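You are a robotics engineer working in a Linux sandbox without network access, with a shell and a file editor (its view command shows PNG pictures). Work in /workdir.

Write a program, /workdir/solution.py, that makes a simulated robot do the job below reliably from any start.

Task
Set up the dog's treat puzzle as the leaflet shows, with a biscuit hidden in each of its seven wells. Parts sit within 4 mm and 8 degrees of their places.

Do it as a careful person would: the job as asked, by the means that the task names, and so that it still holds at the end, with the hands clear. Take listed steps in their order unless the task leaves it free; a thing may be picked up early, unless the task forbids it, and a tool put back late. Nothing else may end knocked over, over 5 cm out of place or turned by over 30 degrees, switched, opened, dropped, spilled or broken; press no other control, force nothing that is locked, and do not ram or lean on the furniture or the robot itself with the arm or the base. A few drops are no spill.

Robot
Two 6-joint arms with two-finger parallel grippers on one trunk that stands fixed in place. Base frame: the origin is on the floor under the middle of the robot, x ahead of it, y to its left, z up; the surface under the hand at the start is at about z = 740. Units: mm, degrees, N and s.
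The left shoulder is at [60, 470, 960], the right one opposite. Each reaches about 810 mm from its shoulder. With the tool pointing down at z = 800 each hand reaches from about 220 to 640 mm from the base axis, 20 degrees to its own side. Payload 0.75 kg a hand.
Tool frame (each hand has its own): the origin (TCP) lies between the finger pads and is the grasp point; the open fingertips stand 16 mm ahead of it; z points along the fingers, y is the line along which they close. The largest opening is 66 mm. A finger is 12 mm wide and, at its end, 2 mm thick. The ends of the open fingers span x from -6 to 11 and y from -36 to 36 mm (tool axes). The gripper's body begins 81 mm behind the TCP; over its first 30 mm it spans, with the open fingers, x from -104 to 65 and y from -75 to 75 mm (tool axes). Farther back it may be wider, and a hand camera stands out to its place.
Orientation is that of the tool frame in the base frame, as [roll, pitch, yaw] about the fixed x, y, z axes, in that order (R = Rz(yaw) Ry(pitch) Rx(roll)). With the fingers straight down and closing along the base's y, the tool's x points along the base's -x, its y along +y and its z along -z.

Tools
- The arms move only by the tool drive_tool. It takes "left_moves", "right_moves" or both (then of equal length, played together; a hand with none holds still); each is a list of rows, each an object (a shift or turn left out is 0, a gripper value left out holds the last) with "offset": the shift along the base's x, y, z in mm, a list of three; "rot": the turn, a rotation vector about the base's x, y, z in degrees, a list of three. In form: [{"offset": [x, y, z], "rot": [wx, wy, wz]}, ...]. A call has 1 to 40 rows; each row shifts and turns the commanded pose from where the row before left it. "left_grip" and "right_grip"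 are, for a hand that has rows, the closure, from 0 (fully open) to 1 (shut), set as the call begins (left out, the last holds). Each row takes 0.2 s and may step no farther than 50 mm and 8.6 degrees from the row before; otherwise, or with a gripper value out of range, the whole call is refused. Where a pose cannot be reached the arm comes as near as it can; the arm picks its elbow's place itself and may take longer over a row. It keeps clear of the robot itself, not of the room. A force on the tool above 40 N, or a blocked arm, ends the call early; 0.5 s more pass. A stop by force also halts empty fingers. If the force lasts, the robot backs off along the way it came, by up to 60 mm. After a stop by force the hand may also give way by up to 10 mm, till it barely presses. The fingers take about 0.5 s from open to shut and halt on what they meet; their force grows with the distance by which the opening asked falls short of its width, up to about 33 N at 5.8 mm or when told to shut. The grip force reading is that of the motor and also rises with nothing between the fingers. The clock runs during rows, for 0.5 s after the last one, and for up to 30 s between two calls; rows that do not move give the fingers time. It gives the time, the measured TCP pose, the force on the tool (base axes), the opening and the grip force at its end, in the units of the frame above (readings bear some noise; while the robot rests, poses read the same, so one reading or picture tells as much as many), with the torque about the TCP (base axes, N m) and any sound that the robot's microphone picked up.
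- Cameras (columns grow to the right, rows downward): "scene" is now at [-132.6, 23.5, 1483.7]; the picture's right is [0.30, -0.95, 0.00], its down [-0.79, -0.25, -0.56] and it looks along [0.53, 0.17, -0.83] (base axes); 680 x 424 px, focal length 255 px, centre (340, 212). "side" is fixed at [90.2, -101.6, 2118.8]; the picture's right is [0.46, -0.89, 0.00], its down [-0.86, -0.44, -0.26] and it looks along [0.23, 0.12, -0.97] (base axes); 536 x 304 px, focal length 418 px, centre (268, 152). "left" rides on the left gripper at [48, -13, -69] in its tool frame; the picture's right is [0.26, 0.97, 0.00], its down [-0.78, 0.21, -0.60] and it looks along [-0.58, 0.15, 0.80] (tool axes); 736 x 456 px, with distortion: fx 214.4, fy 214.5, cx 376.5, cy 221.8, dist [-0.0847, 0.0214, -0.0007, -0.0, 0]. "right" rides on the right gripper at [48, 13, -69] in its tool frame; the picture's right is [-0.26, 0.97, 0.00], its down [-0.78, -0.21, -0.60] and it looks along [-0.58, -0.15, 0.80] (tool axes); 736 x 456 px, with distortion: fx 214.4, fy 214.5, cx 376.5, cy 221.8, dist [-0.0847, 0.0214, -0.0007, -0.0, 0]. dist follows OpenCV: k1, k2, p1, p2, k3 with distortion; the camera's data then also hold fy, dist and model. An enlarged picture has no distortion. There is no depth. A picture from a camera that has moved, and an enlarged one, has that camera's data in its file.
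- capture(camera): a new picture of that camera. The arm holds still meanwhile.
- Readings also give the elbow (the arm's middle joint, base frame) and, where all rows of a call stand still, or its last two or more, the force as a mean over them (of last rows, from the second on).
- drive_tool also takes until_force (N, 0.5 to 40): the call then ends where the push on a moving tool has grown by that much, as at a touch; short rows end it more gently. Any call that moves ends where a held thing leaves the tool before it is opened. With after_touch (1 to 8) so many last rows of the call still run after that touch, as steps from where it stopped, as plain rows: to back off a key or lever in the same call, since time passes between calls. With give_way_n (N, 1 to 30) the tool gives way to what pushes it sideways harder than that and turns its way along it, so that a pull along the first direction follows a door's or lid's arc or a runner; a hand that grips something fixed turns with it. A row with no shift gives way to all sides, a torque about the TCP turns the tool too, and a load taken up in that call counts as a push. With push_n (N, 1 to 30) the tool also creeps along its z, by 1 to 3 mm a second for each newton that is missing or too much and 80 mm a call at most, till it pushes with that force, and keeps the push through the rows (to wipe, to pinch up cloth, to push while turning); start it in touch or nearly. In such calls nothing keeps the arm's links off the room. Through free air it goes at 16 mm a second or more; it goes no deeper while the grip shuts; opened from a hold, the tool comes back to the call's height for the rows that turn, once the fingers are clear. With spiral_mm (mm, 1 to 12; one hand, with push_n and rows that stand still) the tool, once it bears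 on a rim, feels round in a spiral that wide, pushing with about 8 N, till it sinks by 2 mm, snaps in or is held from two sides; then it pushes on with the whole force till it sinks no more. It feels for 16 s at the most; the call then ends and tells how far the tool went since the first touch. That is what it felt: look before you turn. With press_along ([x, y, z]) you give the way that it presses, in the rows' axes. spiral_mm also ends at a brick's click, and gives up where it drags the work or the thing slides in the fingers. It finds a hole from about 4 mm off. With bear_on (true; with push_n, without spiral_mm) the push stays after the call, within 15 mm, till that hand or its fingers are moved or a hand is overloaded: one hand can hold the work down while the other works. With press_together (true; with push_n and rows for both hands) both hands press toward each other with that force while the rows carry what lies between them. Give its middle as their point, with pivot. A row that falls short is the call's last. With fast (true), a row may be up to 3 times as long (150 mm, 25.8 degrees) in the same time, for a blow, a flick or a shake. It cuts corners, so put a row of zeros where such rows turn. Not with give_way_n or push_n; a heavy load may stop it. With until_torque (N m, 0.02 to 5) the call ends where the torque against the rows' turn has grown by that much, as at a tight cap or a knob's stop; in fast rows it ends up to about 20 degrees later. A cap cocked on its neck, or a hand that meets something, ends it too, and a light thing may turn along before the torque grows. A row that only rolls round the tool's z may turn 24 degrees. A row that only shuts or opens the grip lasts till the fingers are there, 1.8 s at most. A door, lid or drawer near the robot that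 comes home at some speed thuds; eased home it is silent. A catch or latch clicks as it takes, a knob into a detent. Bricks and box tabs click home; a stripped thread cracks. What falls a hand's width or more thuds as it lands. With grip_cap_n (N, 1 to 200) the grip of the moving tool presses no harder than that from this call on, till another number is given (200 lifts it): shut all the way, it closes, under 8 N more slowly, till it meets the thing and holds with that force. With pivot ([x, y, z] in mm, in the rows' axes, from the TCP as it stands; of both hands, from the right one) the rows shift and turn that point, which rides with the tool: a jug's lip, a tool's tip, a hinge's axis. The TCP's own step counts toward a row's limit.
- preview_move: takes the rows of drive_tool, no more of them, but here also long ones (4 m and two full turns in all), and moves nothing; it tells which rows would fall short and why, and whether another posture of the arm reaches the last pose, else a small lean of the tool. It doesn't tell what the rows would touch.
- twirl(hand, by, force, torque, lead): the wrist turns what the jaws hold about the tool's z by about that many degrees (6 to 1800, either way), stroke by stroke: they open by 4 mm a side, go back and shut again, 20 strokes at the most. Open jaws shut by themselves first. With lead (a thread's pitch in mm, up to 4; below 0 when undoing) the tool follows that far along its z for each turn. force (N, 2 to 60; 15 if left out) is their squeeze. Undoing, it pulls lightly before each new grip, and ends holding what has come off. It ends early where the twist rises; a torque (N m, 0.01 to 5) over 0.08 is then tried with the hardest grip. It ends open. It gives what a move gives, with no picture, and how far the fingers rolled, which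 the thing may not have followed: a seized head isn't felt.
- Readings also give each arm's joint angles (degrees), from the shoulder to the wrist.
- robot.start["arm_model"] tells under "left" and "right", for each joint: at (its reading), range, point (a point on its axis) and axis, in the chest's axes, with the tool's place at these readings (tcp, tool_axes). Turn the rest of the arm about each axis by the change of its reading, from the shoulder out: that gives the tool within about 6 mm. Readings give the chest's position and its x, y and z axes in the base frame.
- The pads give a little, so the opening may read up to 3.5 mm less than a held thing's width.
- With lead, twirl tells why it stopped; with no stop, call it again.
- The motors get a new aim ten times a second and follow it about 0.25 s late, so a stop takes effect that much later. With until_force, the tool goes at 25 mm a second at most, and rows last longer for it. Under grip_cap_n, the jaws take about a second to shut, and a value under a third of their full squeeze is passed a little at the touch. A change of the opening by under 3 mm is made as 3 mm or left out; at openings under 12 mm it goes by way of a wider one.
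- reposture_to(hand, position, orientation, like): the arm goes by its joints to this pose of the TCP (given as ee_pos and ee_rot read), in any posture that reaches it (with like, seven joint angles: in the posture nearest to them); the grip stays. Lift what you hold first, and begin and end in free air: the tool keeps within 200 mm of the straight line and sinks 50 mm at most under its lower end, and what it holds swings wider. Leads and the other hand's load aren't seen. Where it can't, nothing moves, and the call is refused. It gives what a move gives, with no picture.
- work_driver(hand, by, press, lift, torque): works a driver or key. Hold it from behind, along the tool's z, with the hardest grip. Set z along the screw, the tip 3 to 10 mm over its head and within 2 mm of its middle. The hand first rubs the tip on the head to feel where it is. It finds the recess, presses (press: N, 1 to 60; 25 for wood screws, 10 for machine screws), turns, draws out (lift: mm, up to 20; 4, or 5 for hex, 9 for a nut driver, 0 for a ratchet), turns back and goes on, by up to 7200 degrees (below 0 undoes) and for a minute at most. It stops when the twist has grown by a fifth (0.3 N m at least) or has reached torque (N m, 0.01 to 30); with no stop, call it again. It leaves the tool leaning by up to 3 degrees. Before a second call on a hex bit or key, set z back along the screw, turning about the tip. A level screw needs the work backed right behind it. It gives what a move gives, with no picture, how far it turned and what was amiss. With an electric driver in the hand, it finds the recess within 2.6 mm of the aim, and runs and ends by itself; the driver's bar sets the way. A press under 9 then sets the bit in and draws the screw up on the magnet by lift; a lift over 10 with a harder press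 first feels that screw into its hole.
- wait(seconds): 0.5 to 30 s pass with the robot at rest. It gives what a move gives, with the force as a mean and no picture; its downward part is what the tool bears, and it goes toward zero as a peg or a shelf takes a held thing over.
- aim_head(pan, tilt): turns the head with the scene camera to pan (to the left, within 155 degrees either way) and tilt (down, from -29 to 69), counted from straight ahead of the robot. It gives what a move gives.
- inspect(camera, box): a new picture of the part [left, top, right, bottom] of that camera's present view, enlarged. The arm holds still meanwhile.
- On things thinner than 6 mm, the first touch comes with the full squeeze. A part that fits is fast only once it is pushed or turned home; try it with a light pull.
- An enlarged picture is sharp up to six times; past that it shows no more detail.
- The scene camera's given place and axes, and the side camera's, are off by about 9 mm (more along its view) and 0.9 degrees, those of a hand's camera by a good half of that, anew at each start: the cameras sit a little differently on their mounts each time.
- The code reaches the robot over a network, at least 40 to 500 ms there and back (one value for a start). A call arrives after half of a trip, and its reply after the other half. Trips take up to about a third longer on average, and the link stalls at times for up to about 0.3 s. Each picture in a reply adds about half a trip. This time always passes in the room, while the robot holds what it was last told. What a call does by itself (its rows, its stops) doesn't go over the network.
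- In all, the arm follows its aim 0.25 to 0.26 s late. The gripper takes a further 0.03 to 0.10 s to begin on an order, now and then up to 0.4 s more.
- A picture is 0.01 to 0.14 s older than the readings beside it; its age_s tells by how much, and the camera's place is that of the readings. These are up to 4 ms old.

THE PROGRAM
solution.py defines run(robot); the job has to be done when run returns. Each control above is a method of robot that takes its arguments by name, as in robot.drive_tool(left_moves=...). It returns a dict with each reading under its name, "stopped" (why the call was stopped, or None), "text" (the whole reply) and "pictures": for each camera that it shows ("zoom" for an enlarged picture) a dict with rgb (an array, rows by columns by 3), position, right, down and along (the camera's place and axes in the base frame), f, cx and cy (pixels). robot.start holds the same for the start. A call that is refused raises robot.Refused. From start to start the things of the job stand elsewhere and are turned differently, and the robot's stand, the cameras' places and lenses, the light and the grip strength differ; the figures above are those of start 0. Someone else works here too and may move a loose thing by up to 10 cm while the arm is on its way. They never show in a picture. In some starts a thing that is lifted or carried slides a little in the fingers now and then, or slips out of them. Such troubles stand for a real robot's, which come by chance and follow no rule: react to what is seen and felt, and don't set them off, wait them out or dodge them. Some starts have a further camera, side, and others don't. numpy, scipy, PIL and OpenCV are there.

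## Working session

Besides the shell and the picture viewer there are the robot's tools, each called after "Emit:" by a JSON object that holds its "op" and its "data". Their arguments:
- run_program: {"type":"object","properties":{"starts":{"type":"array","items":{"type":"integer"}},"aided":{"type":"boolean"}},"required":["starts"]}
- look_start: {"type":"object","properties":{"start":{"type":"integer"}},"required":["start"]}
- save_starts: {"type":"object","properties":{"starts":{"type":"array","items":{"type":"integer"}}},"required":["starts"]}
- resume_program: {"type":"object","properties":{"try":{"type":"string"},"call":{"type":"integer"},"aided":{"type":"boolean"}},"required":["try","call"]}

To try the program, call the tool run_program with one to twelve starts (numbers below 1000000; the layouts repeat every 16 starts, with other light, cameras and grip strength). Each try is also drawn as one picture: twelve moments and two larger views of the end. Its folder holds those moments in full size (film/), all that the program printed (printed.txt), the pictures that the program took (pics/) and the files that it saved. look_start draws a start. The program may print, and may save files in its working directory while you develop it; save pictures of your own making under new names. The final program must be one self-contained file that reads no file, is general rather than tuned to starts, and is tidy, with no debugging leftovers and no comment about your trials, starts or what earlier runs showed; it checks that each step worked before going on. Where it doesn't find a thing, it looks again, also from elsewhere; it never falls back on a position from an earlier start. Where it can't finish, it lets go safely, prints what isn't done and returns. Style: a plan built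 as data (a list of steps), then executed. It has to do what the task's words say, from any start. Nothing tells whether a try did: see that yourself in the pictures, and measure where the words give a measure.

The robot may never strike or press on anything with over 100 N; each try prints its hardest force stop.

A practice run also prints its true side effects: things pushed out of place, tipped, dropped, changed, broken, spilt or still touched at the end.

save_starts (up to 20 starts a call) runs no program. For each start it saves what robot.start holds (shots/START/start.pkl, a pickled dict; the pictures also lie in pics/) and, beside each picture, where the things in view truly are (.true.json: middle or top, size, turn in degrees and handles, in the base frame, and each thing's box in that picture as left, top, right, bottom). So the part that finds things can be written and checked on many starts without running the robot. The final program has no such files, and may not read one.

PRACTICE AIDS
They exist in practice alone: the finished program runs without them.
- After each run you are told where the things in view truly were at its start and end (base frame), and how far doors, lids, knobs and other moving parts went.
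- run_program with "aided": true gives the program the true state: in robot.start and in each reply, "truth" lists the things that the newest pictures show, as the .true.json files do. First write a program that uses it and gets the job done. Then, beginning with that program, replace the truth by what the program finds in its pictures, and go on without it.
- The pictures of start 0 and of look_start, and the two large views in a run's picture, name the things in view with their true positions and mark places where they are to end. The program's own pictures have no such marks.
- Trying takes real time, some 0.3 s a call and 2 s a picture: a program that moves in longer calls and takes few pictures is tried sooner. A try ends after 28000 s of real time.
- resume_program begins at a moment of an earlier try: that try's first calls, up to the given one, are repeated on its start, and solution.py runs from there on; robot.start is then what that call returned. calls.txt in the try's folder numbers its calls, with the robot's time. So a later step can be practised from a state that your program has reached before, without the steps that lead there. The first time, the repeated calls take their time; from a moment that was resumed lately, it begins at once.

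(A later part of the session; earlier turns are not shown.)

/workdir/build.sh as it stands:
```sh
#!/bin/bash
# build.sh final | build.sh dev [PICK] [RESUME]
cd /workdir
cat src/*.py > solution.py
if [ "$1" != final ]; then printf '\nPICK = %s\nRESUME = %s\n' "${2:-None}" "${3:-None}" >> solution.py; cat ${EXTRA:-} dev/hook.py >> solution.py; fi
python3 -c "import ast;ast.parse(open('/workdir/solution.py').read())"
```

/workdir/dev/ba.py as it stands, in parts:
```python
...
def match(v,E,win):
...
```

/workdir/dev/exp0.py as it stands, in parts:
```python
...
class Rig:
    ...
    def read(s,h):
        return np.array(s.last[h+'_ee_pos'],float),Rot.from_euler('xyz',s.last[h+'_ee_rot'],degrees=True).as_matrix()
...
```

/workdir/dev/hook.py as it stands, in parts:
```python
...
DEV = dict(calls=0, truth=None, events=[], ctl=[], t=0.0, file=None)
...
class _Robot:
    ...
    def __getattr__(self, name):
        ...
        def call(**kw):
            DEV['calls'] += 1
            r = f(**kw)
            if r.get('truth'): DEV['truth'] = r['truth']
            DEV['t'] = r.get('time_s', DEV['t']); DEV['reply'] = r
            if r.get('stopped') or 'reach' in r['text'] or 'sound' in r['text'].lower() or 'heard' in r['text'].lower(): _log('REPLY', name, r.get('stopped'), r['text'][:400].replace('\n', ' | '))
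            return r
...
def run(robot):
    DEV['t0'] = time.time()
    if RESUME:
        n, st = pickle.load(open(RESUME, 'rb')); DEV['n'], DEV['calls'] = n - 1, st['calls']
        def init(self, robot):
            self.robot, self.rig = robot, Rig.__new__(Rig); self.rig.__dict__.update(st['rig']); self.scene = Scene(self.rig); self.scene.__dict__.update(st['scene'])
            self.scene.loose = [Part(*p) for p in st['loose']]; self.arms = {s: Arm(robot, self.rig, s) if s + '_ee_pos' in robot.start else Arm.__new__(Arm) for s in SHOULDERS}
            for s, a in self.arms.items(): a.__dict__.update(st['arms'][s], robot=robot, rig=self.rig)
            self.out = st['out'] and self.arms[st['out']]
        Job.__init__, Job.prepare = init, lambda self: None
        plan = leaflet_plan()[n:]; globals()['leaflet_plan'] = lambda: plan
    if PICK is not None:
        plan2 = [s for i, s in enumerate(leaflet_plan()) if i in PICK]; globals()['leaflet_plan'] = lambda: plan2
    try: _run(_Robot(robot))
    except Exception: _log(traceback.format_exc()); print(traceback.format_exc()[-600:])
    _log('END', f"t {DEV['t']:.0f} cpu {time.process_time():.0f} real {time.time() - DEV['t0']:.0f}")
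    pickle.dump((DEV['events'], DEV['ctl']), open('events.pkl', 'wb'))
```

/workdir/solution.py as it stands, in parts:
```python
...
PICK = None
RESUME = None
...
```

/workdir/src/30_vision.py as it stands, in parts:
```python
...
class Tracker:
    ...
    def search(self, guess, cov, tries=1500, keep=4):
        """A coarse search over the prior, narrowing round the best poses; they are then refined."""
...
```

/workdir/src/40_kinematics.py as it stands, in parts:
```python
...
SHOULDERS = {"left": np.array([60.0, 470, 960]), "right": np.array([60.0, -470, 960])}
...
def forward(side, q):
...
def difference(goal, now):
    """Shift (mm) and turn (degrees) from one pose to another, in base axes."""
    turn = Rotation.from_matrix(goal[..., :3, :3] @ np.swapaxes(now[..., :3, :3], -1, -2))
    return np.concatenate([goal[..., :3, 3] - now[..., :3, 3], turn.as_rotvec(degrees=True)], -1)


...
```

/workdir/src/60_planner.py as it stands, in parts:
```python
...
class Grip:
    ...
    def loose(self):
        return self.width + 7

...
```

Emit:
{"op": "run_program", "data": {"starts": [9,4,14], "aided": true}}

```text
start 9: the program ran to its end; ended at 152 s after 58 calls; force stops 0; side effects: none; picture: runs/009_start9/film.png
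truly, at the start (base frame, mm): dog puzzle board middle [450.0, -10.0, 759.0], turned -90.0 degrees; round dog biscuit middle [311.0, -122.0, 747.0], turned 156.0 degrees; round dog biscuit middle [491.0, -265.0, 754.0], turned 147.0 degrees; round dog biscuit middle [612.0, -189.0, 747.0], turned -6.0 degrees; round dog biscuit middle [284.0, -252.0, 747.0], turned -63.0 degrees; round dog biscuit middle [404.0, -291.0, 754.0], turned 90.0 degrees; round dog biscuit middle [431.0, -342.0, 754.0], turned 72.0 degrees; round dog biscuit middle [576.0, -71.0, 747.0], turned -153.0 degrees; blue sliding cover middle [421.0, 189.0, 760.0], turned -88.0 degrees; red sliding cover middle [457.0, 390.0, 753.0], turned 14.0 degrees; yellow sliding cover middle [315.0, -56.0, 753.0], turned -6.0 degrees; bone stop block middle [337.0, 425.0, 754.0], turned 86.0 degrees; green hiding cup middle [528.0, 320.0, 769.0], turned 102.0 degrees; orange hiding cup middle [276.0, 252.0, 768.0], turned 169.0 degrees; orange hiding cup middle [572.0, -460.0, 762.0], turned 26.0 degrees; green hiding cup middle [707.0, -286.0, 762.0], turned -21.0 degrees
truly, at the end (base frame, mm): dog puzzle board middle [462.0, -38.0, 759.0], turned -91.0 degrees; round dog biscuit middle [475.0, 123.0, 747.0], turned -85.0 degrees; round dog biscuit middle [491.0, -265.0, 754.0], turned 147.0 degrees; round dog biscuit middle [612.0, -189.0, 747.0], turned -6.0 degrees; round dog biscuit middle [284.0, -252.0, 747.0], turned -63.0 degrees; round dog biscuit middle [404.0, -291.0, 754.0], turned 90.0 degrees; round dog biscuit middle [431.0, -342.0, 754.0], turned 72.0 degrees; round dog biscuit middle [576.0, -71.0, 747.0], turned -153.0 degrees; blue sliding cover middle [421.0, 189.0, 760.0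], turned -88.0 degrees; red sliding cover middle [457.0, 390.0, 753.0], turned 14.0 degrees; yellow sliding cover middle [315.0, -56.0, 753.0], turned -6.0 degrees; bone stop block middle [337.0, 425.0, 754.0], turned 86.0 degrees; green hiding cup middle [528.0, 320.0, 769.0], turned 102.0 degrees; orange hiding cup middle [276.0, 252.0, 768.0], turned 169.0 degrees; orange hiding cup middle [572.0, -460.0, 762.0], turned 26.0 degrees; green hiding cup middle [707.0, -286.0, 762.0], turned -21.0 degrees
Stopped: not seated. Not done: put biscuit, put biscuit, put biscuit, put biscuit, put biscuit, put biscuit, put biscuit, put blue, slide blue, put red, slide red, put yellow, slide yellow, put bone, put green, put orange, put orange, put green

start 4: the program ran to its end; ended at 422 s after 192 calls; force stops 0; side effects: none; picture: runs/009_start4/film.png
truly, at the start (base frame, mm): dog puzzle board middle [561.0, -120.0, 759.0], turned -91.0 degrees; round dog biscuit middle [456.0, -577.0, 747.0], turned 113.0 degrees; round dog biscuit middle [631.0, -626.0, 747.0], turned -8.0 degrees; round dog biscuit middle [446.0, -357.0, 754.0], turned -34.0 degrees; round dog biscuit middle [408.0, -163.0, 747.0], turned -165.0 degrees; round dog biscuit middle [502.0, -380.0, 754.0], turned 90.0 degrees; round dog biscuit middle [648.0, -286.0, 754.0], turned 116.0 degrees; round dog biscuit middle [474.0, -488.0, 752.0], turned 84.0 degrees; blue sliding cover middle [725.0, 202.0, 753.0], turned 13.0 degrees; red sliding cover middle [587.0, 82.0, 760.0], turned -3.0 degrees; yellow sliding cover middle [421.0, 98.0, 760.0], turned 29.0 degrees; bone stop block middle [540.0, 195.0, 761.0], turned -90.0 degrees; green hiding cup middle [624.0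, 310.0, 762.0], turned 159.0 degrees; orange hiding cup middle [479.0, 321.0, 762.0], turned 21.0 degrees; orange hiding cup middle [385.0, -350.0, 762.0], turned 89.0 degrees; green hiding cup middle [655.0, -458.0, 769.0], turned -61.0 degrees
truly, at the end (base frame, mm): dog puzzle board middle [561.0, -120.0, 759.0], turned -91.0 degrees; round dog biscuit middle [518.0, -148.0, 757.0], turned 146.0 degrees; round dog biscuit middle [519.0, -40.0, 757.0], turned 21.0 degrees; round dog biscuit middle [607.0, -216.0, 757.0], turned -25.0 degrees; round dog biscuit middle [606.0, -153.0, 757.0], turned 154.0 degrees; round dog biscuit middle [520.0, -93.0, 757.0], turned 97.0 degrees; round dog biscuit middle [608.0, -87.0, 757.0], turned 126.0 degrees; blue sliding cover middle [725.0, 202.0, 753.0], turned 13.0 degrees; red sliding cover middle [587.0, 82.0, 760.0], turned -3.0 degrees; yellow sliding cover middle [421.0, 98.0, 760.0], turned 29.0 degrees; bone stop block middle [540.0, 195.0, 761.0], turned -90.0 degrees; green hiding cup middle [624.0, 310.0, 762.0], turned 159.0 degrees; orange hiding cup middle [479.0, 321.0, 762.0], turned 21.0 degrees; orange hiding cup middle [385.0, -350.0, 762.0], turned 89.0 degrees; green hiding cup middle [655.0, -458.0, 769.0], turned -61.0 degrees; biscuit mat middle [540.0, -380.0, 743.0], turned -90.0 degrees
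Stopped: the blue part is out of reach. Not done: put blue, slide blue, put red, slide red, put yellow, slide yellow, put bone, put green, put orange, put orange, put green

start 14: the program ran to its end; ended at 1090 s after 519 calls; force stops 0; side effects: none; picture: runs/009_start14/film.png
truly, at the start (base frame, mm): dog puzzle board middle [446.0, 11.0, 759.0], turned -90.0 degrees; round dog biscuit middle [451.0, -475.0, 747.0], turned -103.0 degrees; round dog biscuit middle [272.0, -142.0, 747.0], turned -76.0 degrees; round dog biscuit middle [318.0, -19.0, 747.0], turned -52.0 degrees; round dog biscuit middle [286.0, 85.0, 747.0], turned -48.0 degrees; round dog biscuit middle [402.0, -280.0, 754.0], turned 90.0 degrees; round dog biscuit middle [317.0, -322.0, 754.0], turned -39.0 degrees; round dog biscuit middle [645.0, -482.0, 747.0], turned 153.0 degrees; blue sliding cover middle [440.0, 205.0, 760.0], turned -90.0 degrees; red sliding cover middle [309.0, 223.0, 760.0], turned -83.0 degrees; yellow sliding cover middle [461.0, 444.0, 753.0], turned -112.0 degrees; bone stop block middle [340.0, 348.0, 760.0], turned -77.0 degrees; green hiding cup middle [554.0, 359.0, 766.0], turned 1.0 degrees; orange hiding cup middle [604.0, 126.0, 762.0], turned 80.0 degrees; orange hiding cup middle [506.0, -302.0, 769.0], turned -149.0 degrees; green hiding cup middle [603.0, 51.0, 762.0], turned -32.0 degrees
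truly, at the end (base frame, mm): dog puzzle board middle [446.0, 11.0, 759.0], turned -90.0 degrees; round dog biscuit middle [493.0, -20.0, 757.0], turned 8.0 degrees; round dog biscuit middle [493.0, 43.0, 757.0], turned -47.0 degrees; round dog biscuit middle [493.0, 106.0, 757.0], turned -26.0 degrees; round dog biscuit middle [402.0, -16.0, 757.0], turned 69.0 degrees; round dog biscuit middle [403.0, 38.0, 757.0], turned 175.0 degrees; blue sliding cover middle [404.0, 93.0, 781.0], turned -90.0 degrees; red sliding cover middle [403.0, 40.0, 781.0], turned -90.0 degrees; yellow sliding cover middle [403.0, -14.0, 781.0], turned -90.0 degrees; bone stop block middle [403.0, -69.0, 782.0], turned 90.0 degrees; green hiding cup middle [493.0, 107.0, 790.0], turned -37.0 degrees; orange hiding cup middle [492.0, 44.0, 790.0], turned 52.0 degrees; orange hiding cup middle [492.0, -22.0, 790.0], turned -119.0 degrees; green hiding cup middle [491.0, -86.0, 790.0], turned -62.0 degrees; biscuit mat middle [440.0, -280.0, 743.0], turned -90.0 degrees; cover mat middle [440.0, 250.0, 743.0], turned -90.0 degrees
```

```bash
cd /workdir
sed -n '/STEP 0/,$p' runs/009_start9/dev.txt | cut -c1-150; grep -E "STEP|END" runs/009_start14/dev.txt | cut -c1-110 | tail -4
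```

```text
[27] STEP 0 Step(action='put', kind='biscuit', place=(-96.0, 46.0)) t 83 cpu 13 real 87
[27] TAKE biscuit 0.78 at [ 121.6 -133.6    0. ] lean 0.0 yaw 89.4 left tilt 25 cost 3.1 final True
[28]   follow left [ 321.1 -123.1  811.6] -> [-2.2  0.   3.   0.1  0.  -0.1] q [-65.  53.  55.  -6.  47.   7.]
[29]   found biscuit 0.88 at [ 111.9 -139.1   -1.6] lean 0.0 yaw 89.4 true [  86.6 -149.5   -0.5] tilt 0
[29]   found yellow 0.80 at [  46.5 -136.1   -0.1] lean 0.0 yaw -6.9 true [  20.6 -146.7   -0.5] tilt 0 yaw 85
[30]   follow left [ 315.8 -114.7  778.9] -> [ 0.1  0.9 -0.1  0.2 -0.  -0.1] q [-65.  58.  52.  -5.  50.   6.]
[31]   track biscuit 0.93 at [ 112.2 -138.9   -1.4] lean 0.2 yaw 89.4 true [  86.6 -149.5   -0.5] tilt 0
[32]   move left [  0.2  -1.3 -16.6  -0.    0.2   0.1] -> [-0.4  2.  -2.2  0.1 -0.2  0.2] F [-2.2  5.4  2.3]
[33]   move left [ 0.4 -2.   2.2 -0.1  0.2 -0.2] -> [ 1.  -1.8  1.3 -0.4 -0.5  0.2] F [-5.2 10.9  3.2]
[34]   move left [-1.   1.8 -1.3  0.4  0.5 -0.2] -> [-0.4  0.2 -0.5  0.1 -0.2  0.3] F [ 1.  -1.7  1. ]
[35]   gap 0 -> 25.1 force 7.9 moved [-0.8  1.8 -0.7]
[35] TOOK ('left', 20, np.int64(290), np.float64(2.7), True)
[36]   follow left [498.1  94.5 811.4] -> [-0.1  0.4 -1.4  0.3  0.1 -0. ] q [-40.  41.  77.  -3.  41.  -1.]
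[37]   board NOT SEEN
[37]   track biscuit 0.88 at [-95.1  47.8  47.8] lean 1.0 yaw -60.0 true [-124.6   32.8   49.5] tilt 1
[38]   move left [ -1.9   1.2 -17.9  -0.9  -0.4   0. ] -> [ 2.1 -0.1  3.2  0.3  0.1  0.6] F [0.6 0.4 8. ]
[39]   move left [-2.1  0.1 -3.2 -0.3 -0.1 -0.6] -> [ 3.  -0.5  2.9  0.  -0.4  0.2] F [-1.8  1.5  8.5]
[40]   move left [-3.   0.5 -2.9 -0.   0.4 -0.2] -> [ 2.4  0.3  1.2 -0.1 -0.3  0.1] F [ 1.7 -2.2  7. ]
[41]   move left [-2.4 -0.3 -1.2  0.1  0.3 -0.1] -> [ 1.1  1.2 -0.5 -0.4  0.4 -0.3] F [ 1.6 -0.4  5.5]
[42]   move left [-1.1 -1.2 -7.4  0.4 -0.4  0.3] -> [ 1.   1.1  4.6 -1.   0.1 -1. ] F [1.2 2.3 9.4]
[43]   board NOT SEEN
[43]   track biscuit 0.32 at [-94.9  48.8  28.8] lean 2.6 yaw -61.0 true [-126.6   31.8   33.5] tilt 25
[44]   move left [-1.  -1.1 -4.6  1.  -0.1  1. ] -> [ 1.1  0.6  3.8 -1.1 -0.  -1.1] F [-5.4  7.   9.1]
[45]   board NOT SEEN
[45]   track biscuit 0.28 at [-94.   49.2  27.9] lean 3.2 yaw -61.1 true [-125.6   31.8   33.5] tilt 25
[46]   move left [-1.1 -0.6 -3.8  1.1  0.   1.1] -> [ 1.4  0.2  3.5 -1.3 -0.1 -1.2] F [-1.7  6.3  8. ]
[47]   board NOT SEEN
[47]   track biscuit 0.29 at [-93.5  49.5  27.7] lean 3.4 yaw -61.2 true [-125.6   31.8   33.5] tilt 25
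[48]   move left [-1.4 -0.2 -3.5  1.3  0.1  1.2] -> [ 1.7  0.1  3.3 -1.4 -0.1 -1.2] F [-4.1  6.8  9.3]
[49]   board NOT SEEN
[49]   track biscuit 0.28 at [-93.4  49.9  27.6] lean 3.6 yaw -61.2 true [-125.6   31.8   33.5] tilt 25
[50]   move left [0.  0.  4.5 0.  0.  0. ] -> [-7.1 -1.  -3.4  0.   0.5 -0.1] F [ 6.6 -3.6 -5.3]
[51]   move left [ 5.3  0.9  3.5  1.4 -0.4  1.3] -> [-1.5 -0.6 -2.1 -1.4 -0.7 -0.4] F [ 4.6 -3.5 -3.9]
[52]   move left [1.5 0.6 2.1 1.4 0.7 0.4] -> [ 0.4  0.8 -0.6 -1.6 -0.9 -0. ] F [ 6.  -6.2 -4. ]
[53]   move left [-0.4 -0.8 -7.3  1.6  0.9  0. ] -> [-0.3  1.4  2.3 -1.6 -1.  -0.1] F [-3.   3.7 10.7]
[54]   board NOT SEEN
[54]   track biscuit 0.28 at [-94.7  48.4  26.6] lean 4.6 yaw -60.0 true [-127.5   29.8   32.5] tilt 25
[55]   gap 33 -> 33.4 force 0.0 moved [1.1 1.2 0.3]
[56]   follow left [496.8  98.8 819.7] -> [-1.4  0.6 -1.8  0.3  0.1  0.1] q [-40.  39.  81.  -5.  37.   0.]
[57]   board NOT SEEN
[57]   track biscuit 0.00 at [-96.5  46.3   9.7] lean 0.5 yaw 0.0 true [-159.2   11.2    2.5] tilt 167
[58]   follow left [ 260.  520. 1020.] -> [-0.3 -0.6  1.5  0.1 -0.2 -0.2] q [ 14. -30. 125.  -4.  83.  15.]
[58] END t 152 cpu 22 real 178
[448] STEP 15 Step(action='put', kind='orange', place=(-32.0, 46.0)) t 915 cpu 105 real 1058
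[463] STEP 16 Step(action='put', kind='orange', place=(32.0, 46.0)) t 945 cpu 109 real 1092
[482] STEP 17 Step(action='put', kind='green', place=(96.0, 46.0)) t 990 cpu 113 real 1137
[519] END t 1090 cpu 120 real 1233
```

View /workdir/runs/009_start14/film.png

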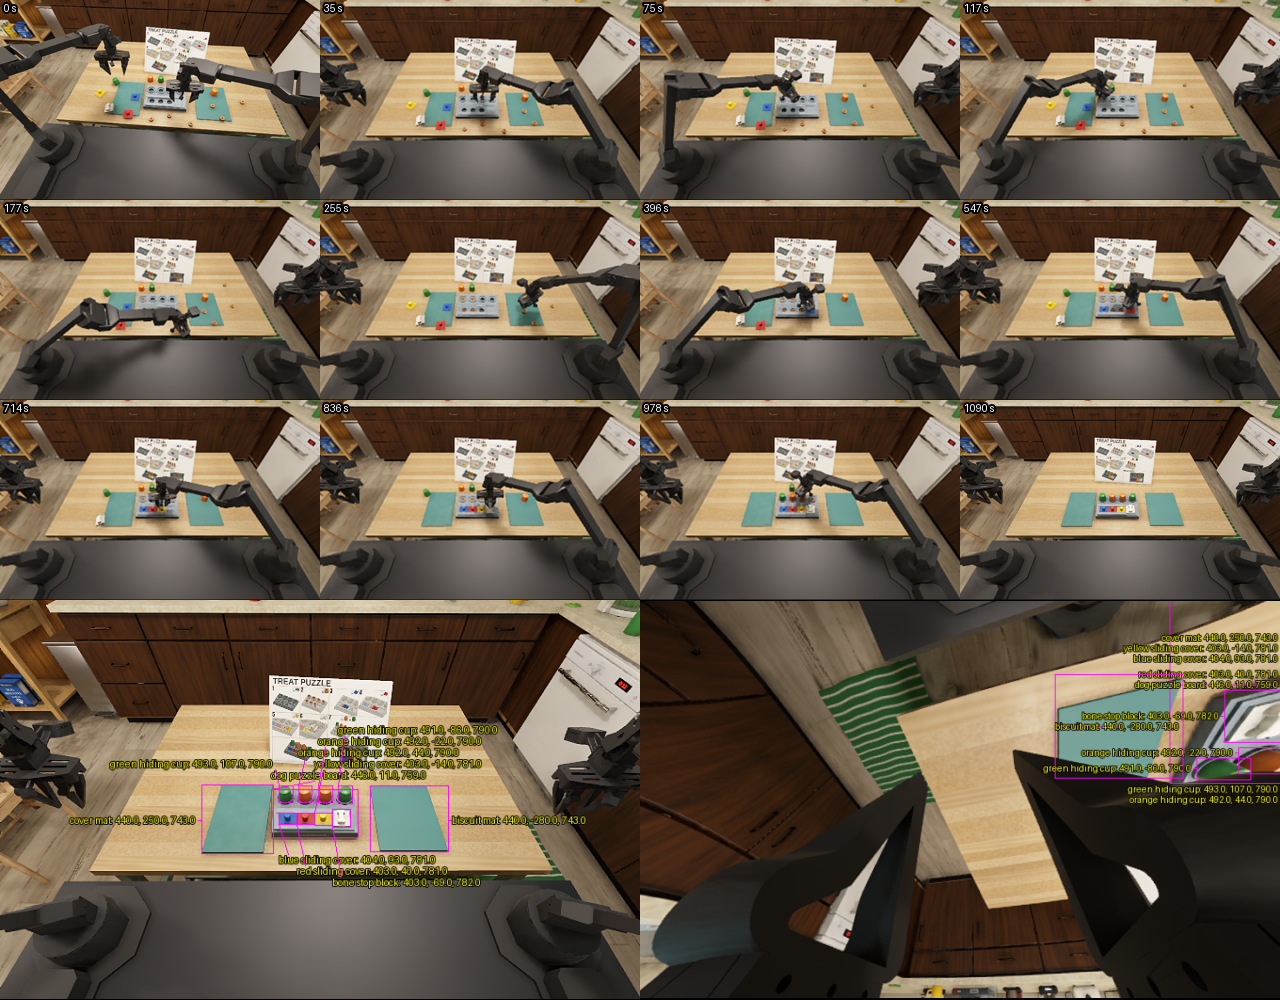

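```bash
cd /workdir && sed -n '/STEP 7/,/STEP 9/p' runs/009_start14/dev.txt | grep -v "board off" | cut -c1-135 | sed -n '/TOOK/,$p' | head -60; cat > dev/summ.py <<'E'
import sys,re
for d in sys.argv[1:]:
    L=open(d+'/dev.txt').read().split('\n'); out=[]; last=None
    for l in L:
        m=re.match(r"\[(\d+)\] (STEP (\d+) Step\(action='(\w+)', kind='(\w+)'|END)",l)
        if m:
            if last: out.append(f"{last[1]}:{int(m[1])-last[0]}"+(f"x{takes}" if takes>1 else ''))
            last=(int(m[1]),(m[5] or '')[:3]+('>' if m[4]=='slide' else '')); takes=0
        takes+=' TAKE ' in l
    print(d[5:],' '.join(out),[l for l in L if 'END' in l][-1:])
    for l in L:
        if re.search('REPLY|NOT SEEN|TOOK None|Traceback|Error|NOTE',l): print('    ',l[:170])
E
python3 dev/summ.py runs/009_start{4,14}
```

```text
[179] TOOK ('left', 20, np.int64(200), np.float64(1.3), True)
[180]   follow left [402.9 -65.6 817.4] -> [-4.5  2.2 -7.9  0.6  1.1 -0.8] q [-57.  56.  50.  -4.  55.  17.]
[181]   track blue 0.90 at [ 80.4 -46.6  40.2] lean 1.8 yaw -1.3 true [ 79.  -47.   41.5] tilt 2 yaw -2
[182]   move left [ 2.7 -0.8 -3.3  1.8 -0.7  1.3] -> [-0.7  1.1 -2.5 -0.7 -0.3 -0.2] F [-4.4  7.7  1.6]
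[183]   move left [ 0.7 -1.1  2.5  0.7  0.3  0.2] -> [ 1.6 -1.3  0.8 -1.1 -0.9 -0.3] F [-4.   7.7  0.7]
[184]   move left [-1.6  1.3 -0.8  1.1  0.9  0.3] -> [-0.2  1.4 -1.2 -0.5 -0.3 -0. ] F [ 5.4 -8.6  1.4]
[185]   move left [ 0.2 -1.4  1.2  0.5  0.3  0. ] -> [-0.9  1.2 -1.2 -0.3 -0.4 -0.1] F [ 0.6 -0.2  0.6]
[186]   track blue 0.91 at [ 79.1 -44.2  35.8] lean 0.3 yaw -0.1 true [ 78.  -45.   36.5] tilt 2 yaw -1
[187]   move left [ 1.  -1.2  1.  -0.   0.1  0.2] -> [-1.2  1.2 -1.   0.1  0.  -0.2] F [-0.9  0.9  0.9]
[188]   move left [ 1.2 -1.2  1.  -0.1 -0.   0.2] -> [-1.9  1.3 -1.2  0.2  0.1 -0.1] F [-4.9  7.8  0.3]
[189]   move left [ 1.9 -1.3  1.2 -0.2 -0.1  0.1] -> [-0.   0.6  2.1  0.3 -0.2  0.2] F [-4.   8.   0.9]
[190]   move left [ 0.  -0.6 -2.1 -0.3  0.2 -0.2] -> [ 0.9 -0.1  1.2  0.2 -0.2  0.4] F [-7.4 10.7  1.5]
[191]   track blue 0.91 at [ 80.6 -41.9  37.9] lean 0.4 yaw 0.1 true [ 80.  -43.   39.5] tilt 2 yaw 0
[192]   move left [-1.3  0.4 -1.3 -0.   0.2 -0. ] -> [-0.9  0.9 -1.   0.6  0.3 -0.5] F [-6.5 10.6  1.7]
[193]   move left [ 0.9 -0.9  1.  -0.6 -0.3  0.5] -> [ 0.1 -1.2  0.   0.6  0.3 -0.5] F [-7.2 12.7  0.5]
[194]   move left [-0.1  1.2 -0.  -0.6 -0.3  0.5] -> [-2.1  1.4 -4.   1.2  0.9 -0.1] F [ 2.8 -3.2  1. ]
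[195]   move left [ 2.1 -1.4  4.  -1.2 -0.9  0.1] -> [-3.3  1.8 -3.5  1.6  0.9 -0.2] F [-5.6  8.  -1.3]
[196]   track blue 0.80 at [ 78.1 -47.   33.6] lean 1.3 yaw -0.1 true [ 78.  -47.   34.5] tilt 1 yaw 0
[197]   move left [0.  0.  3.2 0.  0.  0. ] -> [-0.5  0.5  0.1  0.3  0.2 -0.1] F [-6.2  8.2 -1.5]
[198]   move left [ 4.2 -2.  -0.1 -1.6 -0.   0.1] -> [ 0.8 -1.3  5.8  1.1 -0.3  0.1] F [-7.9 12.3  0. ]
[199]   move left [-0.8  1.3 -5.8 -1.1  0.3 -0.1] -> [ 0.4 -0.4  0.7  1.1 -0.3  0.1] F [ 2.2 -4.7  1.6]
[200]   move left [-0.4  0.4 -0.7 -1.1  0.3 -0.1] -> [ 0.2 -0.4  0.2  1.2 -0.2  0.2] F [ 1.5 -2.   1.1]
[201]   track blue 0.81 at [ 80.9 -42.8  36.5] lean 0.4 yaw 0.7 true [ 80.  -44.   37.5] tilt 2 yaw 0
[202]   move left [ -0.5   0.3 -10.    0.3  -0.3  -0.7] -> [ 0.9  0.4  1.3  0.5  0.3 -1. ] F [-5.9 10.4  1.7]
[203]   track blue 0.80 at [ 79.7 -42.9  28.1] lean 0.7 yaw -1.4 true [ 79.  -43.   29.5] tilt 2 yaw -2
[204]   gap 27 -> 27.4 force 0.1 moved [-0.2 -0.3 -0.3]
[205]   follow left [401.6 -63.1 835.7] -> [-0.6 -2.5  7.2  0.  -0.1 -0.3] q [-58.  58.  39.  -1.  67.  15.]
[206]   track blue 0.93 at [ 79.3 -43.1  30.4] lean 2.8 yaw -1.0 true [ 79.  -43.   27.5] tilt 0 yaw -2
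[206] STEP 8 Step(action='slide', kind='blue', place=(-81.0, -43.0)) t 430 cpu 59 real 491
[207]   follow left [400.8 -64.8 822.5] -> [-1.4 -0.7  3.8 -0.3  1.  -0.2] q [-62.  56.  46.  13.  60. -34.]
[209]   move left [  1.1   0.5 -11.2   0.3  -1.2   1.2] -> [-3.6  1.4 -4.8  0.6  1.3 -0.3] F [-4.3  9.3  2.6]
[210]   move left [ 3.6 -1.4  4.8 -0.6 -1.3  0.3] -> [-3.7 -2.3 -4.3  0.1  1.1 -0.2] F [-5.1 13.2  1. ]
[211]   move left [ 3.7  2.3  4.3 -0.1 -1.1  0.2] -> [-2.9  0.8 -1.3  1.2  1.   0.3] F [-5.5 12.   0.7]
[212]   move left [ 2.9 -0.8  1.3 -1.2 -1.  -0.3] -> [-2.1  1.6 -4.1  1.5  0.8  0.3] F [-4.9  8.7  1. ]
[213]   move left [  2.2  -1.6 -12.9  -1.5  -0.8  -0.3] -> [-0.5 -1.8  1.2  0.7  0.4  0.3] F [-3.4  6.1  1.7]
[214]   follow left [402.3  92.6 798.1] -> [-0.8 -2.7  6.5 -1.   0.5 -0.4] q [-52.  33.  96.  14.  31. -30.]
[215]   move left [ 0.8  9.7 -6.5  1.  -0.5  0.4] -> [ 0.9  1.5  0.6 -0.   0.2 -1.9] F [ 4.1 -6.2 -2.9]
[216]   move left [-3.4 -5.8 -0.6  0.  -0.2  1.9] -> [-0.2  0.2  1.4 -1.2  0.5 -0.4] F [ 2.1 -2.6 -2.8]
[217]   follow left [399.6  95.4 834.5] -> [-4.  -0.8  2.5 -0.4  0.4 -0.5] q [-52.  28.  97.  11.  34. -27.]
[218]   track blue 0.92 at [-81.4 -42.8  27.6] lean 0.1 yaw 0.5 true [-82.  -42.   27.5] tilt 0 yaw 0
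[218] STEP 9 Step(action='put', kind='red', place=(80.3, -43.0)) t 456 cpu 60 real 516Traceback (most recent call last):
  File "/workdir/dev/summ.py", line 9, in <module>
    takes+=' TAKE ' in l
    ^^^^^
NameError: name 'takes' is not defined
```

```bash
cd /workdir && sed -i 's/out=\[\]; last=None/out=[]; last=None; takes=0/' dev/summ.py && python3 dev/summ.py runs/009_start{4,14}; cat > dev/lag.py <<'E'
from lib import *
ev,ctl=pickle.load(open(sys.argv[1]+'/events.pkl','rb'))
for c,side,q0,a0,w0,tr,goal,q1,a1,w1,free,n in ctl:
    if side!=sys.argv[2] or not(int(sys.argv[3])<=c<=int(sys.argv[4])): continue
    f=lambda v:' '.join(f'{x:5.2f}' if abs(x)<10 else f'{x:5.0f}' for x in v)
    print(f'{c:3d} want',f(goal-q0),'| dq',f(q1-q0),'| lag',f(a1-q1))
print(tr)
E
python3 dev/lag.py runs/009_start14 left 180 213
```

```text
009_start4 bis:21 bis:19 bis:58 bis:15 bis:18 bis:16 bis:17 blu:1 ['[192] END t 422 cpu 51 real 481']
009_start14 bis:36 bis:16 bis:19 bis:17 bis:18 bis:18 bis:18 blu:37 blu>:12 red:47x2 red>:9 yel:51 yel>:36 bon:64x2 gre:23 ora:15 ora:19 gre:37x2 ['[519] END t 1090 cpu 120 real 1233']
     [495]   board NOT SEEN
180 want   -27    24   -58    21    28   -45 | dq   -27    25   -57    20    28   -44 | lag -0.13 -0.14 -0.18 -1.01 -1.31  0.79
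182 want -0.47  0.32  0.00  2.49 -0.73 -2.75 | dq -0.40  0.90 -0.79  2.16  0.06 -2.25 | lag -0.19 -0.60  0.61 -0.40 -1.96  0.12
183 want  0.00  0.00 -0.20  0.00 -0.00 -0.22 | dq -0.01  0.08 -0.66  0.22 -0.09  0.01 | lag -0.19 -0.67  0.06 -0.63 -1.87  0.20
184 want -0.03 -0.00  0.00 -0.00  0.71 -0.46 | dq  0.00 -0.03  0.26  0.04  0.60 -0.35 | lag -0.20 -0.65 -0.19 -0.67 -0.46  0.23
185 want -0.04  0.00 -0.17 -0.00  0.00 -0.14 | dq -0.10  0.01 -0.03  0.15  0.10 -0.08 | lag -0.13 -0.65 -0.26 -0.82 -0.55  0.23
187 want -0.00  0.11 -0.37  0.00  0.00 -0.13 | dq  0.01  0.08 -0.17 -0.09  0.22  0.06 | lag -0.14 -0.39 -0.40 -0.73 -0.78  0.08
188 want  0.00  0.14 -0.42 -0.00  0.00  0.00 | dq -0.07 -0.04  0.09  0.09  0.04 -0.21 | lag -0.07 -0.22 -0.82 -0.82 -0.82  0.29
189 want  0.00  0.19 -0.55  0.26  0.00 -0.21 | dq -0.00  0.13 -0.92  0.44  0.72 -0.45 | lag -0.07 -0.22 -0.24 -0.78 -1.53  0.43
190 want -0.05  0.39 -0.36  0.00 -0.00  0.00 | dq  0.02  0.33 -0.45  0.04  0.02 -0.20 | lag -0.21 -0.18 -0.30 -0.82 -1.55  0.63
192 want -0.09  0.10  0.00 -0.00  0.20 -0.00 | dq -0.02  0.28 -0.26 -0.27  0.84  0.55 | lag -0.26 -0.37 -0.04 -0.56 -1.16  0.08
193 want  0.00  0.11 -0.39 -0.00 -0.00 -0.39 | dq -0.03  0.64 -1.47  0.02  0.83 -0.05 | lag -0.23 -0.85  0.75 -0.58 -1.98 -0.05
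194 want -0.00  0.00  0.00  0.14  0.19 -0.52 | dq -0.02  0.02  0.62 -0.05  0.12 -0.52 | lag -0.21 -0.86  0.13 -0.48 -0.70  0.15
195 want -0.00  0.00 -0.60  0.26 -0.00  0.00 | dq -0.15 -0.05 -0.10  0.32  0.49 -0.11 | lag -0.06 -0.82 -0.48 -0.66 -1.19  0.26
197 want  0.00 -0.00 -0.66  0.00  0.88  0.00 | dq  0.00 -0.08 -0.55 -0.00  1.04  0.01 | lag -0.06 -0.74 -0.39 -0.66 -0.90  0.25
198 want  0.17  0.75 -1.35 -0.00 -0.00  0.00 | dq  0.20  0.70 -2.38  0.08  1.05 -0.10 | lag  0.10 -0.65  0.68 -0.74 -1.95  0.35
199 want  0.00  0.48  0.00  0.00 -0.00 -0.00 | dq  0.01  0.06  0.89 -0.01 -0.94  0.03 | lag  0.09 -0.23 -0.20 -0.73 -1.01  0.31
200 want -0.06  0.07  0.00  0.00 -0.00  0.00 | dq -0.00  0.13 -0.17 -0.05  0.17 -0.07 | lag -0.30 -0.42 -0.03 -0.67 -1.17  0.38
202 want  0.00  1.28 -0.72  0.00  0.00  0.69 | dq  0.08  1.33 -1.07 -0.03  0.47  1.77 | lag -0.39 -0.45  0.37 -0.65 -1.64  0.43
205 want -0.00 -2.70 -2.27  0.15  4.96 -0.35 | dq -0.18 -2.42 -4.21  0.22  6.60 -0.37 | lag -0.19 -3.62  1.97 -0.70 -2.45  0.18
207 want -4.05 -1.36  7.55    15 -8.02   -50 | dq -3.85 -1.53  6.99    13 -7.22   -49 | lag -0.49 -0.30  0.91  0.72 -2.41 -0.72
209 want -0.42  1.18  0.00  2.01 -0.77 -2.45 | dq -0.35  1.26  0.54  0.96 -0.70 -1.62 | lag -0.49 -0.44  0.37  0.64 -1.92 -0.90
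210 want  0.00  0.00 -0.68  0.80 -0.00 -0.59 | dq -0.17  0.48 -0.98 -0.03  0.03 -0.33 | lag -0.33 -0.92  0.81  0.65 -1.95 -0.58
211 want  0.00 -0.00 -0.73  1.25  1.05 -0.68 | dq -0.05  0.01 -0.69  0.71  1.66 -0.34 | lag -0.28 -0.93  0.65  0.60 -1.76 -0.75
212 want  0.00  0.26 -0.64  0.62 -0.00 -0.43 | dq -0.01  0.34 -0.13  0.37  0.01 -0.14 | lag -0.27 -0.50  0.16  0.53 -1.77 -0.85
213 want  0.00  1.34  0.00  0.50 -1.85 -0.78 | dq  0.02  1.26 -0.04  0.13 -2.08 -0.44 | lag -0.29 -0.39  0.20  0.75 -1.75 -1.02
[[ 0.14  0.5  -0.35 -0.37  0.37  0.39]
 [ 0.32  0.45 -0.8  -0.1   0.55  0.41]]
```

```bash
cd /workdir && ls runs/009_start14 | grep -v state; python3 - <<'E'
import sys; sys.path.insert(0,'/workdir/dev')
from lib import *
for d in('009_start14','009_start4'):
  ev,ctl=pickle.load(open(f'/workdir/runs/{d}/events.pkl','rb'))
  for side in SHOULDERS:
    C=[c for c in ctl if c[1]==side]
    print(d,side,len(C))
    for k in range(0,len(C),22):
        c=C[k:k+22]; lag=np.array([x[8]-x[7] for x in c]); D=np.array([difference(forward(side,x[8]),forward(side,x[7])) for x in c])
        print('  ',c[0][0],'q2 %.0f'%np.mean([x[7][2] for x in c]),'lag',lag.mean(0).round(1),'sd',lag.std(0).round(1),'rot',D[:,3:].mean(0).round(1))
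E
```

```text
calls.txt
dev.txt
events.pkl
film
film.png
pics
printed.txt
solution.py
009_start14 left 169
   20 q2 64 lag [ 0.  -0.7 -0.2 -0.  -0.  -0.2] sd [0.1 0.5 0.3 0.1 0.2 0.4] rot [-0.7 -0.7  0.2]
   62 q2 66 lag [-0.  -0.7 -0.3 -0.2 -0.6  0.2] sd [0.1 1.  0.4 0.3 0.7 0.5] rot [-1.3 -0.8 -0.2]
   99 q2 68 lag [-0.1 -0.3  0.  -1.2 -1.2  0.9] sd [0.1 0.6 0.5 0.9 0.5 1. ] rot [-1.6 -0.5 -0.2]
   199 q2 71 lag [-0.3 -0.9  0.4 -0.  -1.7 -0.2] sd [0.1 1.  0.5 0.6 0.4 0.6] rot [-2.  -1.  -0.3]
   232 q2 68 lag [-0.1 -0.5  0.4 -0.4 -1.3  0.4] sd [0.2 0.6 0.5 1.  0.7 1.1] rot [-1.4 -1.  -0.3]
   305 q2 61 lag [-0.3 -0.7  0.7  0.1 -1.9 -0.2] sd [0.3 0.8 0.4 0.4 0.3 0.4] rot [-1.5 -1.1 -0.3]
   373 q2 64 lag [-0.1 -1.   0.4 -0.6 -1.6  0.5] sd [0.2 1.1 0.6 0.3 0.5 0.3] rot [-1.6 -1.5 -0.4]
   459 q2 66 lag [-0.1 -0.6  0.   0.  -1.5  0.3] sd [0.2 0.9 0.7 0.7 0.5 0.5] rot [-1.5 -1.4 -0.6]
009_start14 right 164
   11 q2 72 lag [-0.  -0.7 -0.4  0.  -0.2  0. ] sd [0.2 0.9 0.4 0.2 0.3 0.3] rot [ 0.8 -0.9 -0. ]
   128 q2 82 lag [-0.1 -0.9 -0.4 -0.1 -0.   0.2] sd [0.1 1.2 0.5 0.2 0.4 0.2] rot [ 0.8 -0.9 -0.1]
   165 q2 72 lag [ 0.  -1.8 -0.2  0.  -0.   0. ] sd [0.1 1.1 0.2 0.1 0.3 0.2] rot [ 1.5 -1.3  0. ]
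   259 q2 67 lag [ 0.1 -1.  -0.4 -0.   0.   0.2] sd [0.2 1.  0.6 0.1 0.4 0.2] rot [ 1.  -0.9 -0. ]
   341 q2 62 lag [ 0.1 -0.8 -0.6 -0.   0.2  0.2] sd [0.2 0.9 0.4 0.1 0.3 0.3] rot [ 1.  -0.8 -0.1]
   385 q2 58 lag [ 0.  -0.1 -1.3 -0.1  0.7  0.4] sd [0.1 0.4 0.5 0.1 0.4 0.2] rot [ 0.4 -0.6 -0.3]
   414 q2 71 lag [ 0.2 -1.1 -0.6 -0.2  0.3  0.4] sd [0.2 1.2 0.5 0.2 0.3 0.3] rot [ 0.8 -1.1 -0.1]
   505 q2 73 lag [ 0.2 -1.5 -0.8 -0.2  0.4  0.5] sd [0.2 1.1 0.5 0.1 0.3 0.3] rot [ 1.  -1.4 -0.2]
009_start4 left 5
   20 q2 68 lag [-0.2 -1.4 -0.3  0.1 -0.1 -0.2] sd [0.1 1.  0.4 0.1 0.3 0.3] rot [-1.2 -1.2 -0. ]
009_start4 right 107
   11 q2 70 lag [ 0.  -0.8  0.   0.  -0.2 -0.1] sd [0.1 0.9 0.5 0.2 0.4 0.3] rot [ 0.4 -0.9  0.1]
   60 q2 50 lag [-0.  -1.   0.1  0.  -0.2 -0.1] sd [0.1 0.6 0.4 0.2 0.3 0.2] rot [ 0.5 -0.9  0.1]
   92 q2 41 lag [-0.  -2.   0.3 -0.  -0.3 -0. ] sd [0.1 1.  0.6 0.1 0.5 0.2] rot [ 1.1 -1.7 -0. ]
   122 q2 75 lag [-0.  -1.4  0.1 -0.1 -0.1 -0. ] sd [0.2 1.1 0.3 0.2 0.3 0.3] rot [ 0.7 -1.3  0. ]
   161 q2 84 lag [ 0.  -1.3  0.3 -0.1 -0.2  0.1] sd [0.2 0.9 0.5 0.2 0.5 0.4] rot [ 0.4 -1.1  0. ]
```

```bash
cd /workdir && python3 dev/lag.py runs/009_start14 left 56 104 | cut -c1-4,46-130; grep -E "^\[(7[0-9]|8[0-9]|9[0-9])\]" runs/009_start14/dev.txt | grep -E "gap|follow" | cut -c1-120
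```

```text
 56 | dq  0.00  0.00  0.00  0.00  0.00  0.00 | lag -0.03 -0.79 -0.13  0.07 -0.02 -0.44
 58 | dq  0.00  0.00  0.00  0.00  0.00  0.00 | lag -0.03 -0.79 -0.13  0.07 -0.02 -0.44
 60 | dq -0.00  0.00 -0.00  0.01  0.01 -0.11 | lag -0.03 -0.79 -0.12  0.06 -0.03 -0.34
 62 | dq  0.00 -3.22 -0.87 -0.01  3.69 -0.09 | lag  0.09 -2.69 -1.05  0.18  0.44 -0.17
 64 | dq   -22 -0.25  2.30  1.04  1.00 -0.22 | lag -0.31 -2.95 -0.03 -0.04  0.34 -0.18
 66 | dq -0.11  4.07 -0.95 -0.21 -2.83   -20 | lag -0.20 -0.73  0.23 -0.04 -0.22 -0.31
 68 | dq -0.01  1.03  1.11 -0.02 -2.27 -0.09 | lag  0.11 -0.02 -0.88 -0.02  0.55 -0.22
 69 | dq  0.02  0.47 -0.07  0.03 -0.16 -0.21 | lag  0.18 -0.48 -0.81 -0.05 -0.15 -0.02
 70 | dq  0.04  0.04 -0.63 -0.07  0.45  0.09 | lag  0.18 -0.52 -0.89  0.02  0.40  0.46
 72 | dq    15   -14    17 -0.00 -2.84   -26 | lag  0.05 -0.25 -0.08  0.16 -0.15 -0.24
 74 | dq -0.86  0.15  3.89  2.29 -7.11 -2.27 | lag -0.24 -0.40  0.12  0.28 -0.39 -0.21
 75 | dq  0.04  0.44  0.48  0.03 -0.78  0.06 | lag -0.28  0.08 -0.36  0.25 -0.28 -0.28
 78 | dq -0.03 -3.21 -1.16 -0.01  4.28  0.67 | lag -0.09 -2.68 -0.56 -0.11  0.18 -0.11
 80 | dq   -23    18   -31 -1.71 -4.05    48 | lag -0.15 -0.71 -0.51 -0.03 -0.35  0.13
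 82 | dq  0.30 -0.43  8.60  0.18   -14  0.33 | lag  0.05 -0.22 -0.83  0.14  0.40 -0.20
 84 | dq -0.02  1.56 -0.15  0.45 -1.39 -0.87 | lag  0.08 -0.19 -0.69 -0.31 -0.98  0.21
 85 | dq -0.00  0.05 -0.08  0.09 -0.08  0.01 | lag  0.08 -0.09 -0.61 -0.53 -0.97  0.75
 86 | dq -0.00 -0.02  0.11  0.01 -0.08 -0.01 | lag  0.08  0.06 -0.72 -0.73 -1.03  0.95
 88 | dq    26   -14    17  3.49 -2.59 -7.40 | lag  0.10  0.15 -0.34 -0.67 -1.08  0.92
 90 | dq  0.21  1.01  2.12 -0.39 -4.54  0.78 | lag -0.11 -0.11  0.49 -0.28 -1.79  0.14
 91 | dq  0.00  0.06  0.03 -0.76 -0.25  0.91 | lag -0.11 -0.17  0.13 -0.67 -1.54  0.51
 92 | dq  0.02 -0.01  0.07 -0.38 -0.07 -0.64 | lag -0.13 -0.16  0.19 -0.29 -1.47  0.09
 93 | dq  0.09  0.01  0.07  0.44  0.04  0.33 | lag  0.03 -0.17  0.19 -0.73 -1.51  1.13
 94 | dq  0.13  0.61  0.13 -0.37 -0.68  0.57 | lag -0.10  0.30  0.06 -0.90 -1.29  0.86
 97 | dq -0.01 -3.61 -0.80 -0.38  5.00  0.80 | lag -0.10 -2.44 -0.28 -0.45 -1.20  0.32
 99 | dq    59   -70    49 -1.94    47    20 | lag  0.28 -1.90  1.29 -0.69 -0.69  0.32
[[ 0
 [ 0
[71]   gap 0 -> 25.1 force 6.8 moved [ 0.2 -0.2  0. ]
[72]   follow left [405.9  94.1 809.9] -> [-0.5  1.7 -1.5  0.2  0.3  0.1] q [-49.  42.  75.   2.  62. -48.]
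[77]   gap 33 -> 33.7 force 1.0 moved [-0.4 -1.6  0.3]
[78]   follow left [404.3  94.2 816.8] -> [ 0.7 -0.8  0.5  0.  -0.1 -0.6] q [-50.  39.  78.   5.  59. -50.]
[80]   follow left [ 268.9 -137.   811.5] -> [-1.   0.4 -3.4  0.3  0.1 -0.1] q [-73.  57.  47.   3.  55.  -2.]
[82]   follow left [ 272.4 -140.   778.1] -> [-0.2  1.9 -1.2  0.  -0.2 -0.3] q [-72.  57.  56.   3.  41.  -2.]
[87]   gap 0 -> 25.1 force 8.0 moved [-0.   0.4 -0.7]
[88]   follow left [489.2  47.3 811.5] -> [-0.3  2.  -0.3  0.5  0.1  0.4] q [-47.  45.  73.   7.  37. -10.]
[96]   gap 33 -> 33.0 force 0.1 moved [-0.7 -0.8 -1. ]
[97]   follow left [487.6  49.8 818.9] -> [-1.1  0.7  2.1  0.5  0.3 -0.4] q [-46.  43.  75.   5.  36.  -6.]
[99]   follow left [ 260.  520. 1020.] -> [ 4.1  0.8  1.7  0.1  0.3 -0.5] q [ 12. -28. 123.   3.  83.  14.]
```

```bash
cd /workdir && python3 - <<'E'
p='/workdir/dev/hook.py'; s=open(p).read()
s=s.replace("""            if r.get('truth')""","""            if 'time_s' in r and name != 'capture': DEV.setdefault('raw', []).append((DEV['calls'], name, kw, {k: v for k, v in r.items() if k not in ('pictures', 'truth')}))
            if r.get('truth')""")
s=s.replace("""    pickle.dump((DEV['events']""","""    pickle.dump(DEV.get('raw'), open('raw.pkl', 'wb'))
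    pickle.dump((DEV['events']""")
open(p,'w').write(s)
E
./build.sh dev "(0,1,2)"
```

```text
(no output)
```

Emit:
{"op": "run_program", "data": {"starts": [14], "aided": true}}

```text
start 14: the program ran to its end; ended at 194 s after 84 calls; force stops 0; side effects: none; picture: runs/010_start14/film.png
truly, at the start (base frame, mm): dog puzzle board middle [446.0, 11.0, 759.0], turned -90.0 degrees; round dog biscuit middle [451.0, -475.0, 747.0], turned -103.0 degrees; round dog biscuit middle [272.0, -142.0, 747.0], turned -76.0 degrees; round dog biscuit middle [318.0, -19.0, 747.0], turned -52.0 degrees; round dog biscuit middle [286.0, 85.0, 747.0], turned -48.0 degrees; round dog biscuit middle [402.0, -280.0, 754.0], turned 90.0 degrees; round dog biscuit middle [317.0, -322.0, 754.0], turned -39.0 degrees; round dog biscuit middle [645.0, -482.0, 747.0], turned 153.0 degrees; blue sliding cover middle [440.0, 205.0, 760.0], turned -90.0 degrees; red sliding cover middle [309.0, 223.0, 760.0], turned -83.0 degrees; yellow sliding cover middle [461.0, 444.0, 753.0], turned -112.0 degrees; bone stop block middle [340.0, 348.0, 760.0], turned -77.0 degrees; green hiding cup middle [554.0, 359.0, 766.0], turned 1.0 degrees; orange hiding cup middle [604.0, 126.0, 762.0], turned 80.0 degrees; orange hiding cup middle [506.0, -302.0, 769.0], turned -149.0 degrees; green hiding cup middle [603.0, 51.0, 762.0], turned -32.0 degrees
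truly, at the end (base frame, mm): dog puzzle board middle [446.0, 11.0, 759.0], turned -90.0 degrees; round dog biscuit middle [451.0, -475.0, 747.0], turned -103.0 degrees; round dog biscuit middle [493.0, 43.0, 757.0], turned -47.0 degrees; round dog biscuit middle [404.0, 93.0, 757.0], turned -23.0 degrees; round dog biscuit middle [494.0, 106.0, 757.0], turned -29.0 degrees; round dog biscuit middle [402.0, -280.0, 754.0], turned 90.0 degrees; round dog biscuit middle [317.0, -322.0, 754.0], turned -39.0 degrees; round dog biscuit middle [645.0, -482.0, 747.0], turned 153.0 degrees; blue sliding cover middle [440.0, 205.0, 760.0], turned -90.0 degrees; red sliding cover middle [309.0, 223.0, 760.0], turned -83.0 degrees; yellow sliding cover middle [461.0, 444.0, 753.0], turned -112.0 degrees; bone stop block middle [340.0, 348.0, 760.0], turned -77.0 degrees; green hiding cup middle [554.0, 359.0, 766.0], turned 1.0 degrees; orange hiding cup middle [604.0, 126.0, 762.0], turned 80.0 degrees; orange hiding cup middle [506.0, -302.0, 769.0], turned -149.0 degrees; green hiding cup middle [603.0, 51.0, 762.0], turned -32.0 degrees
```

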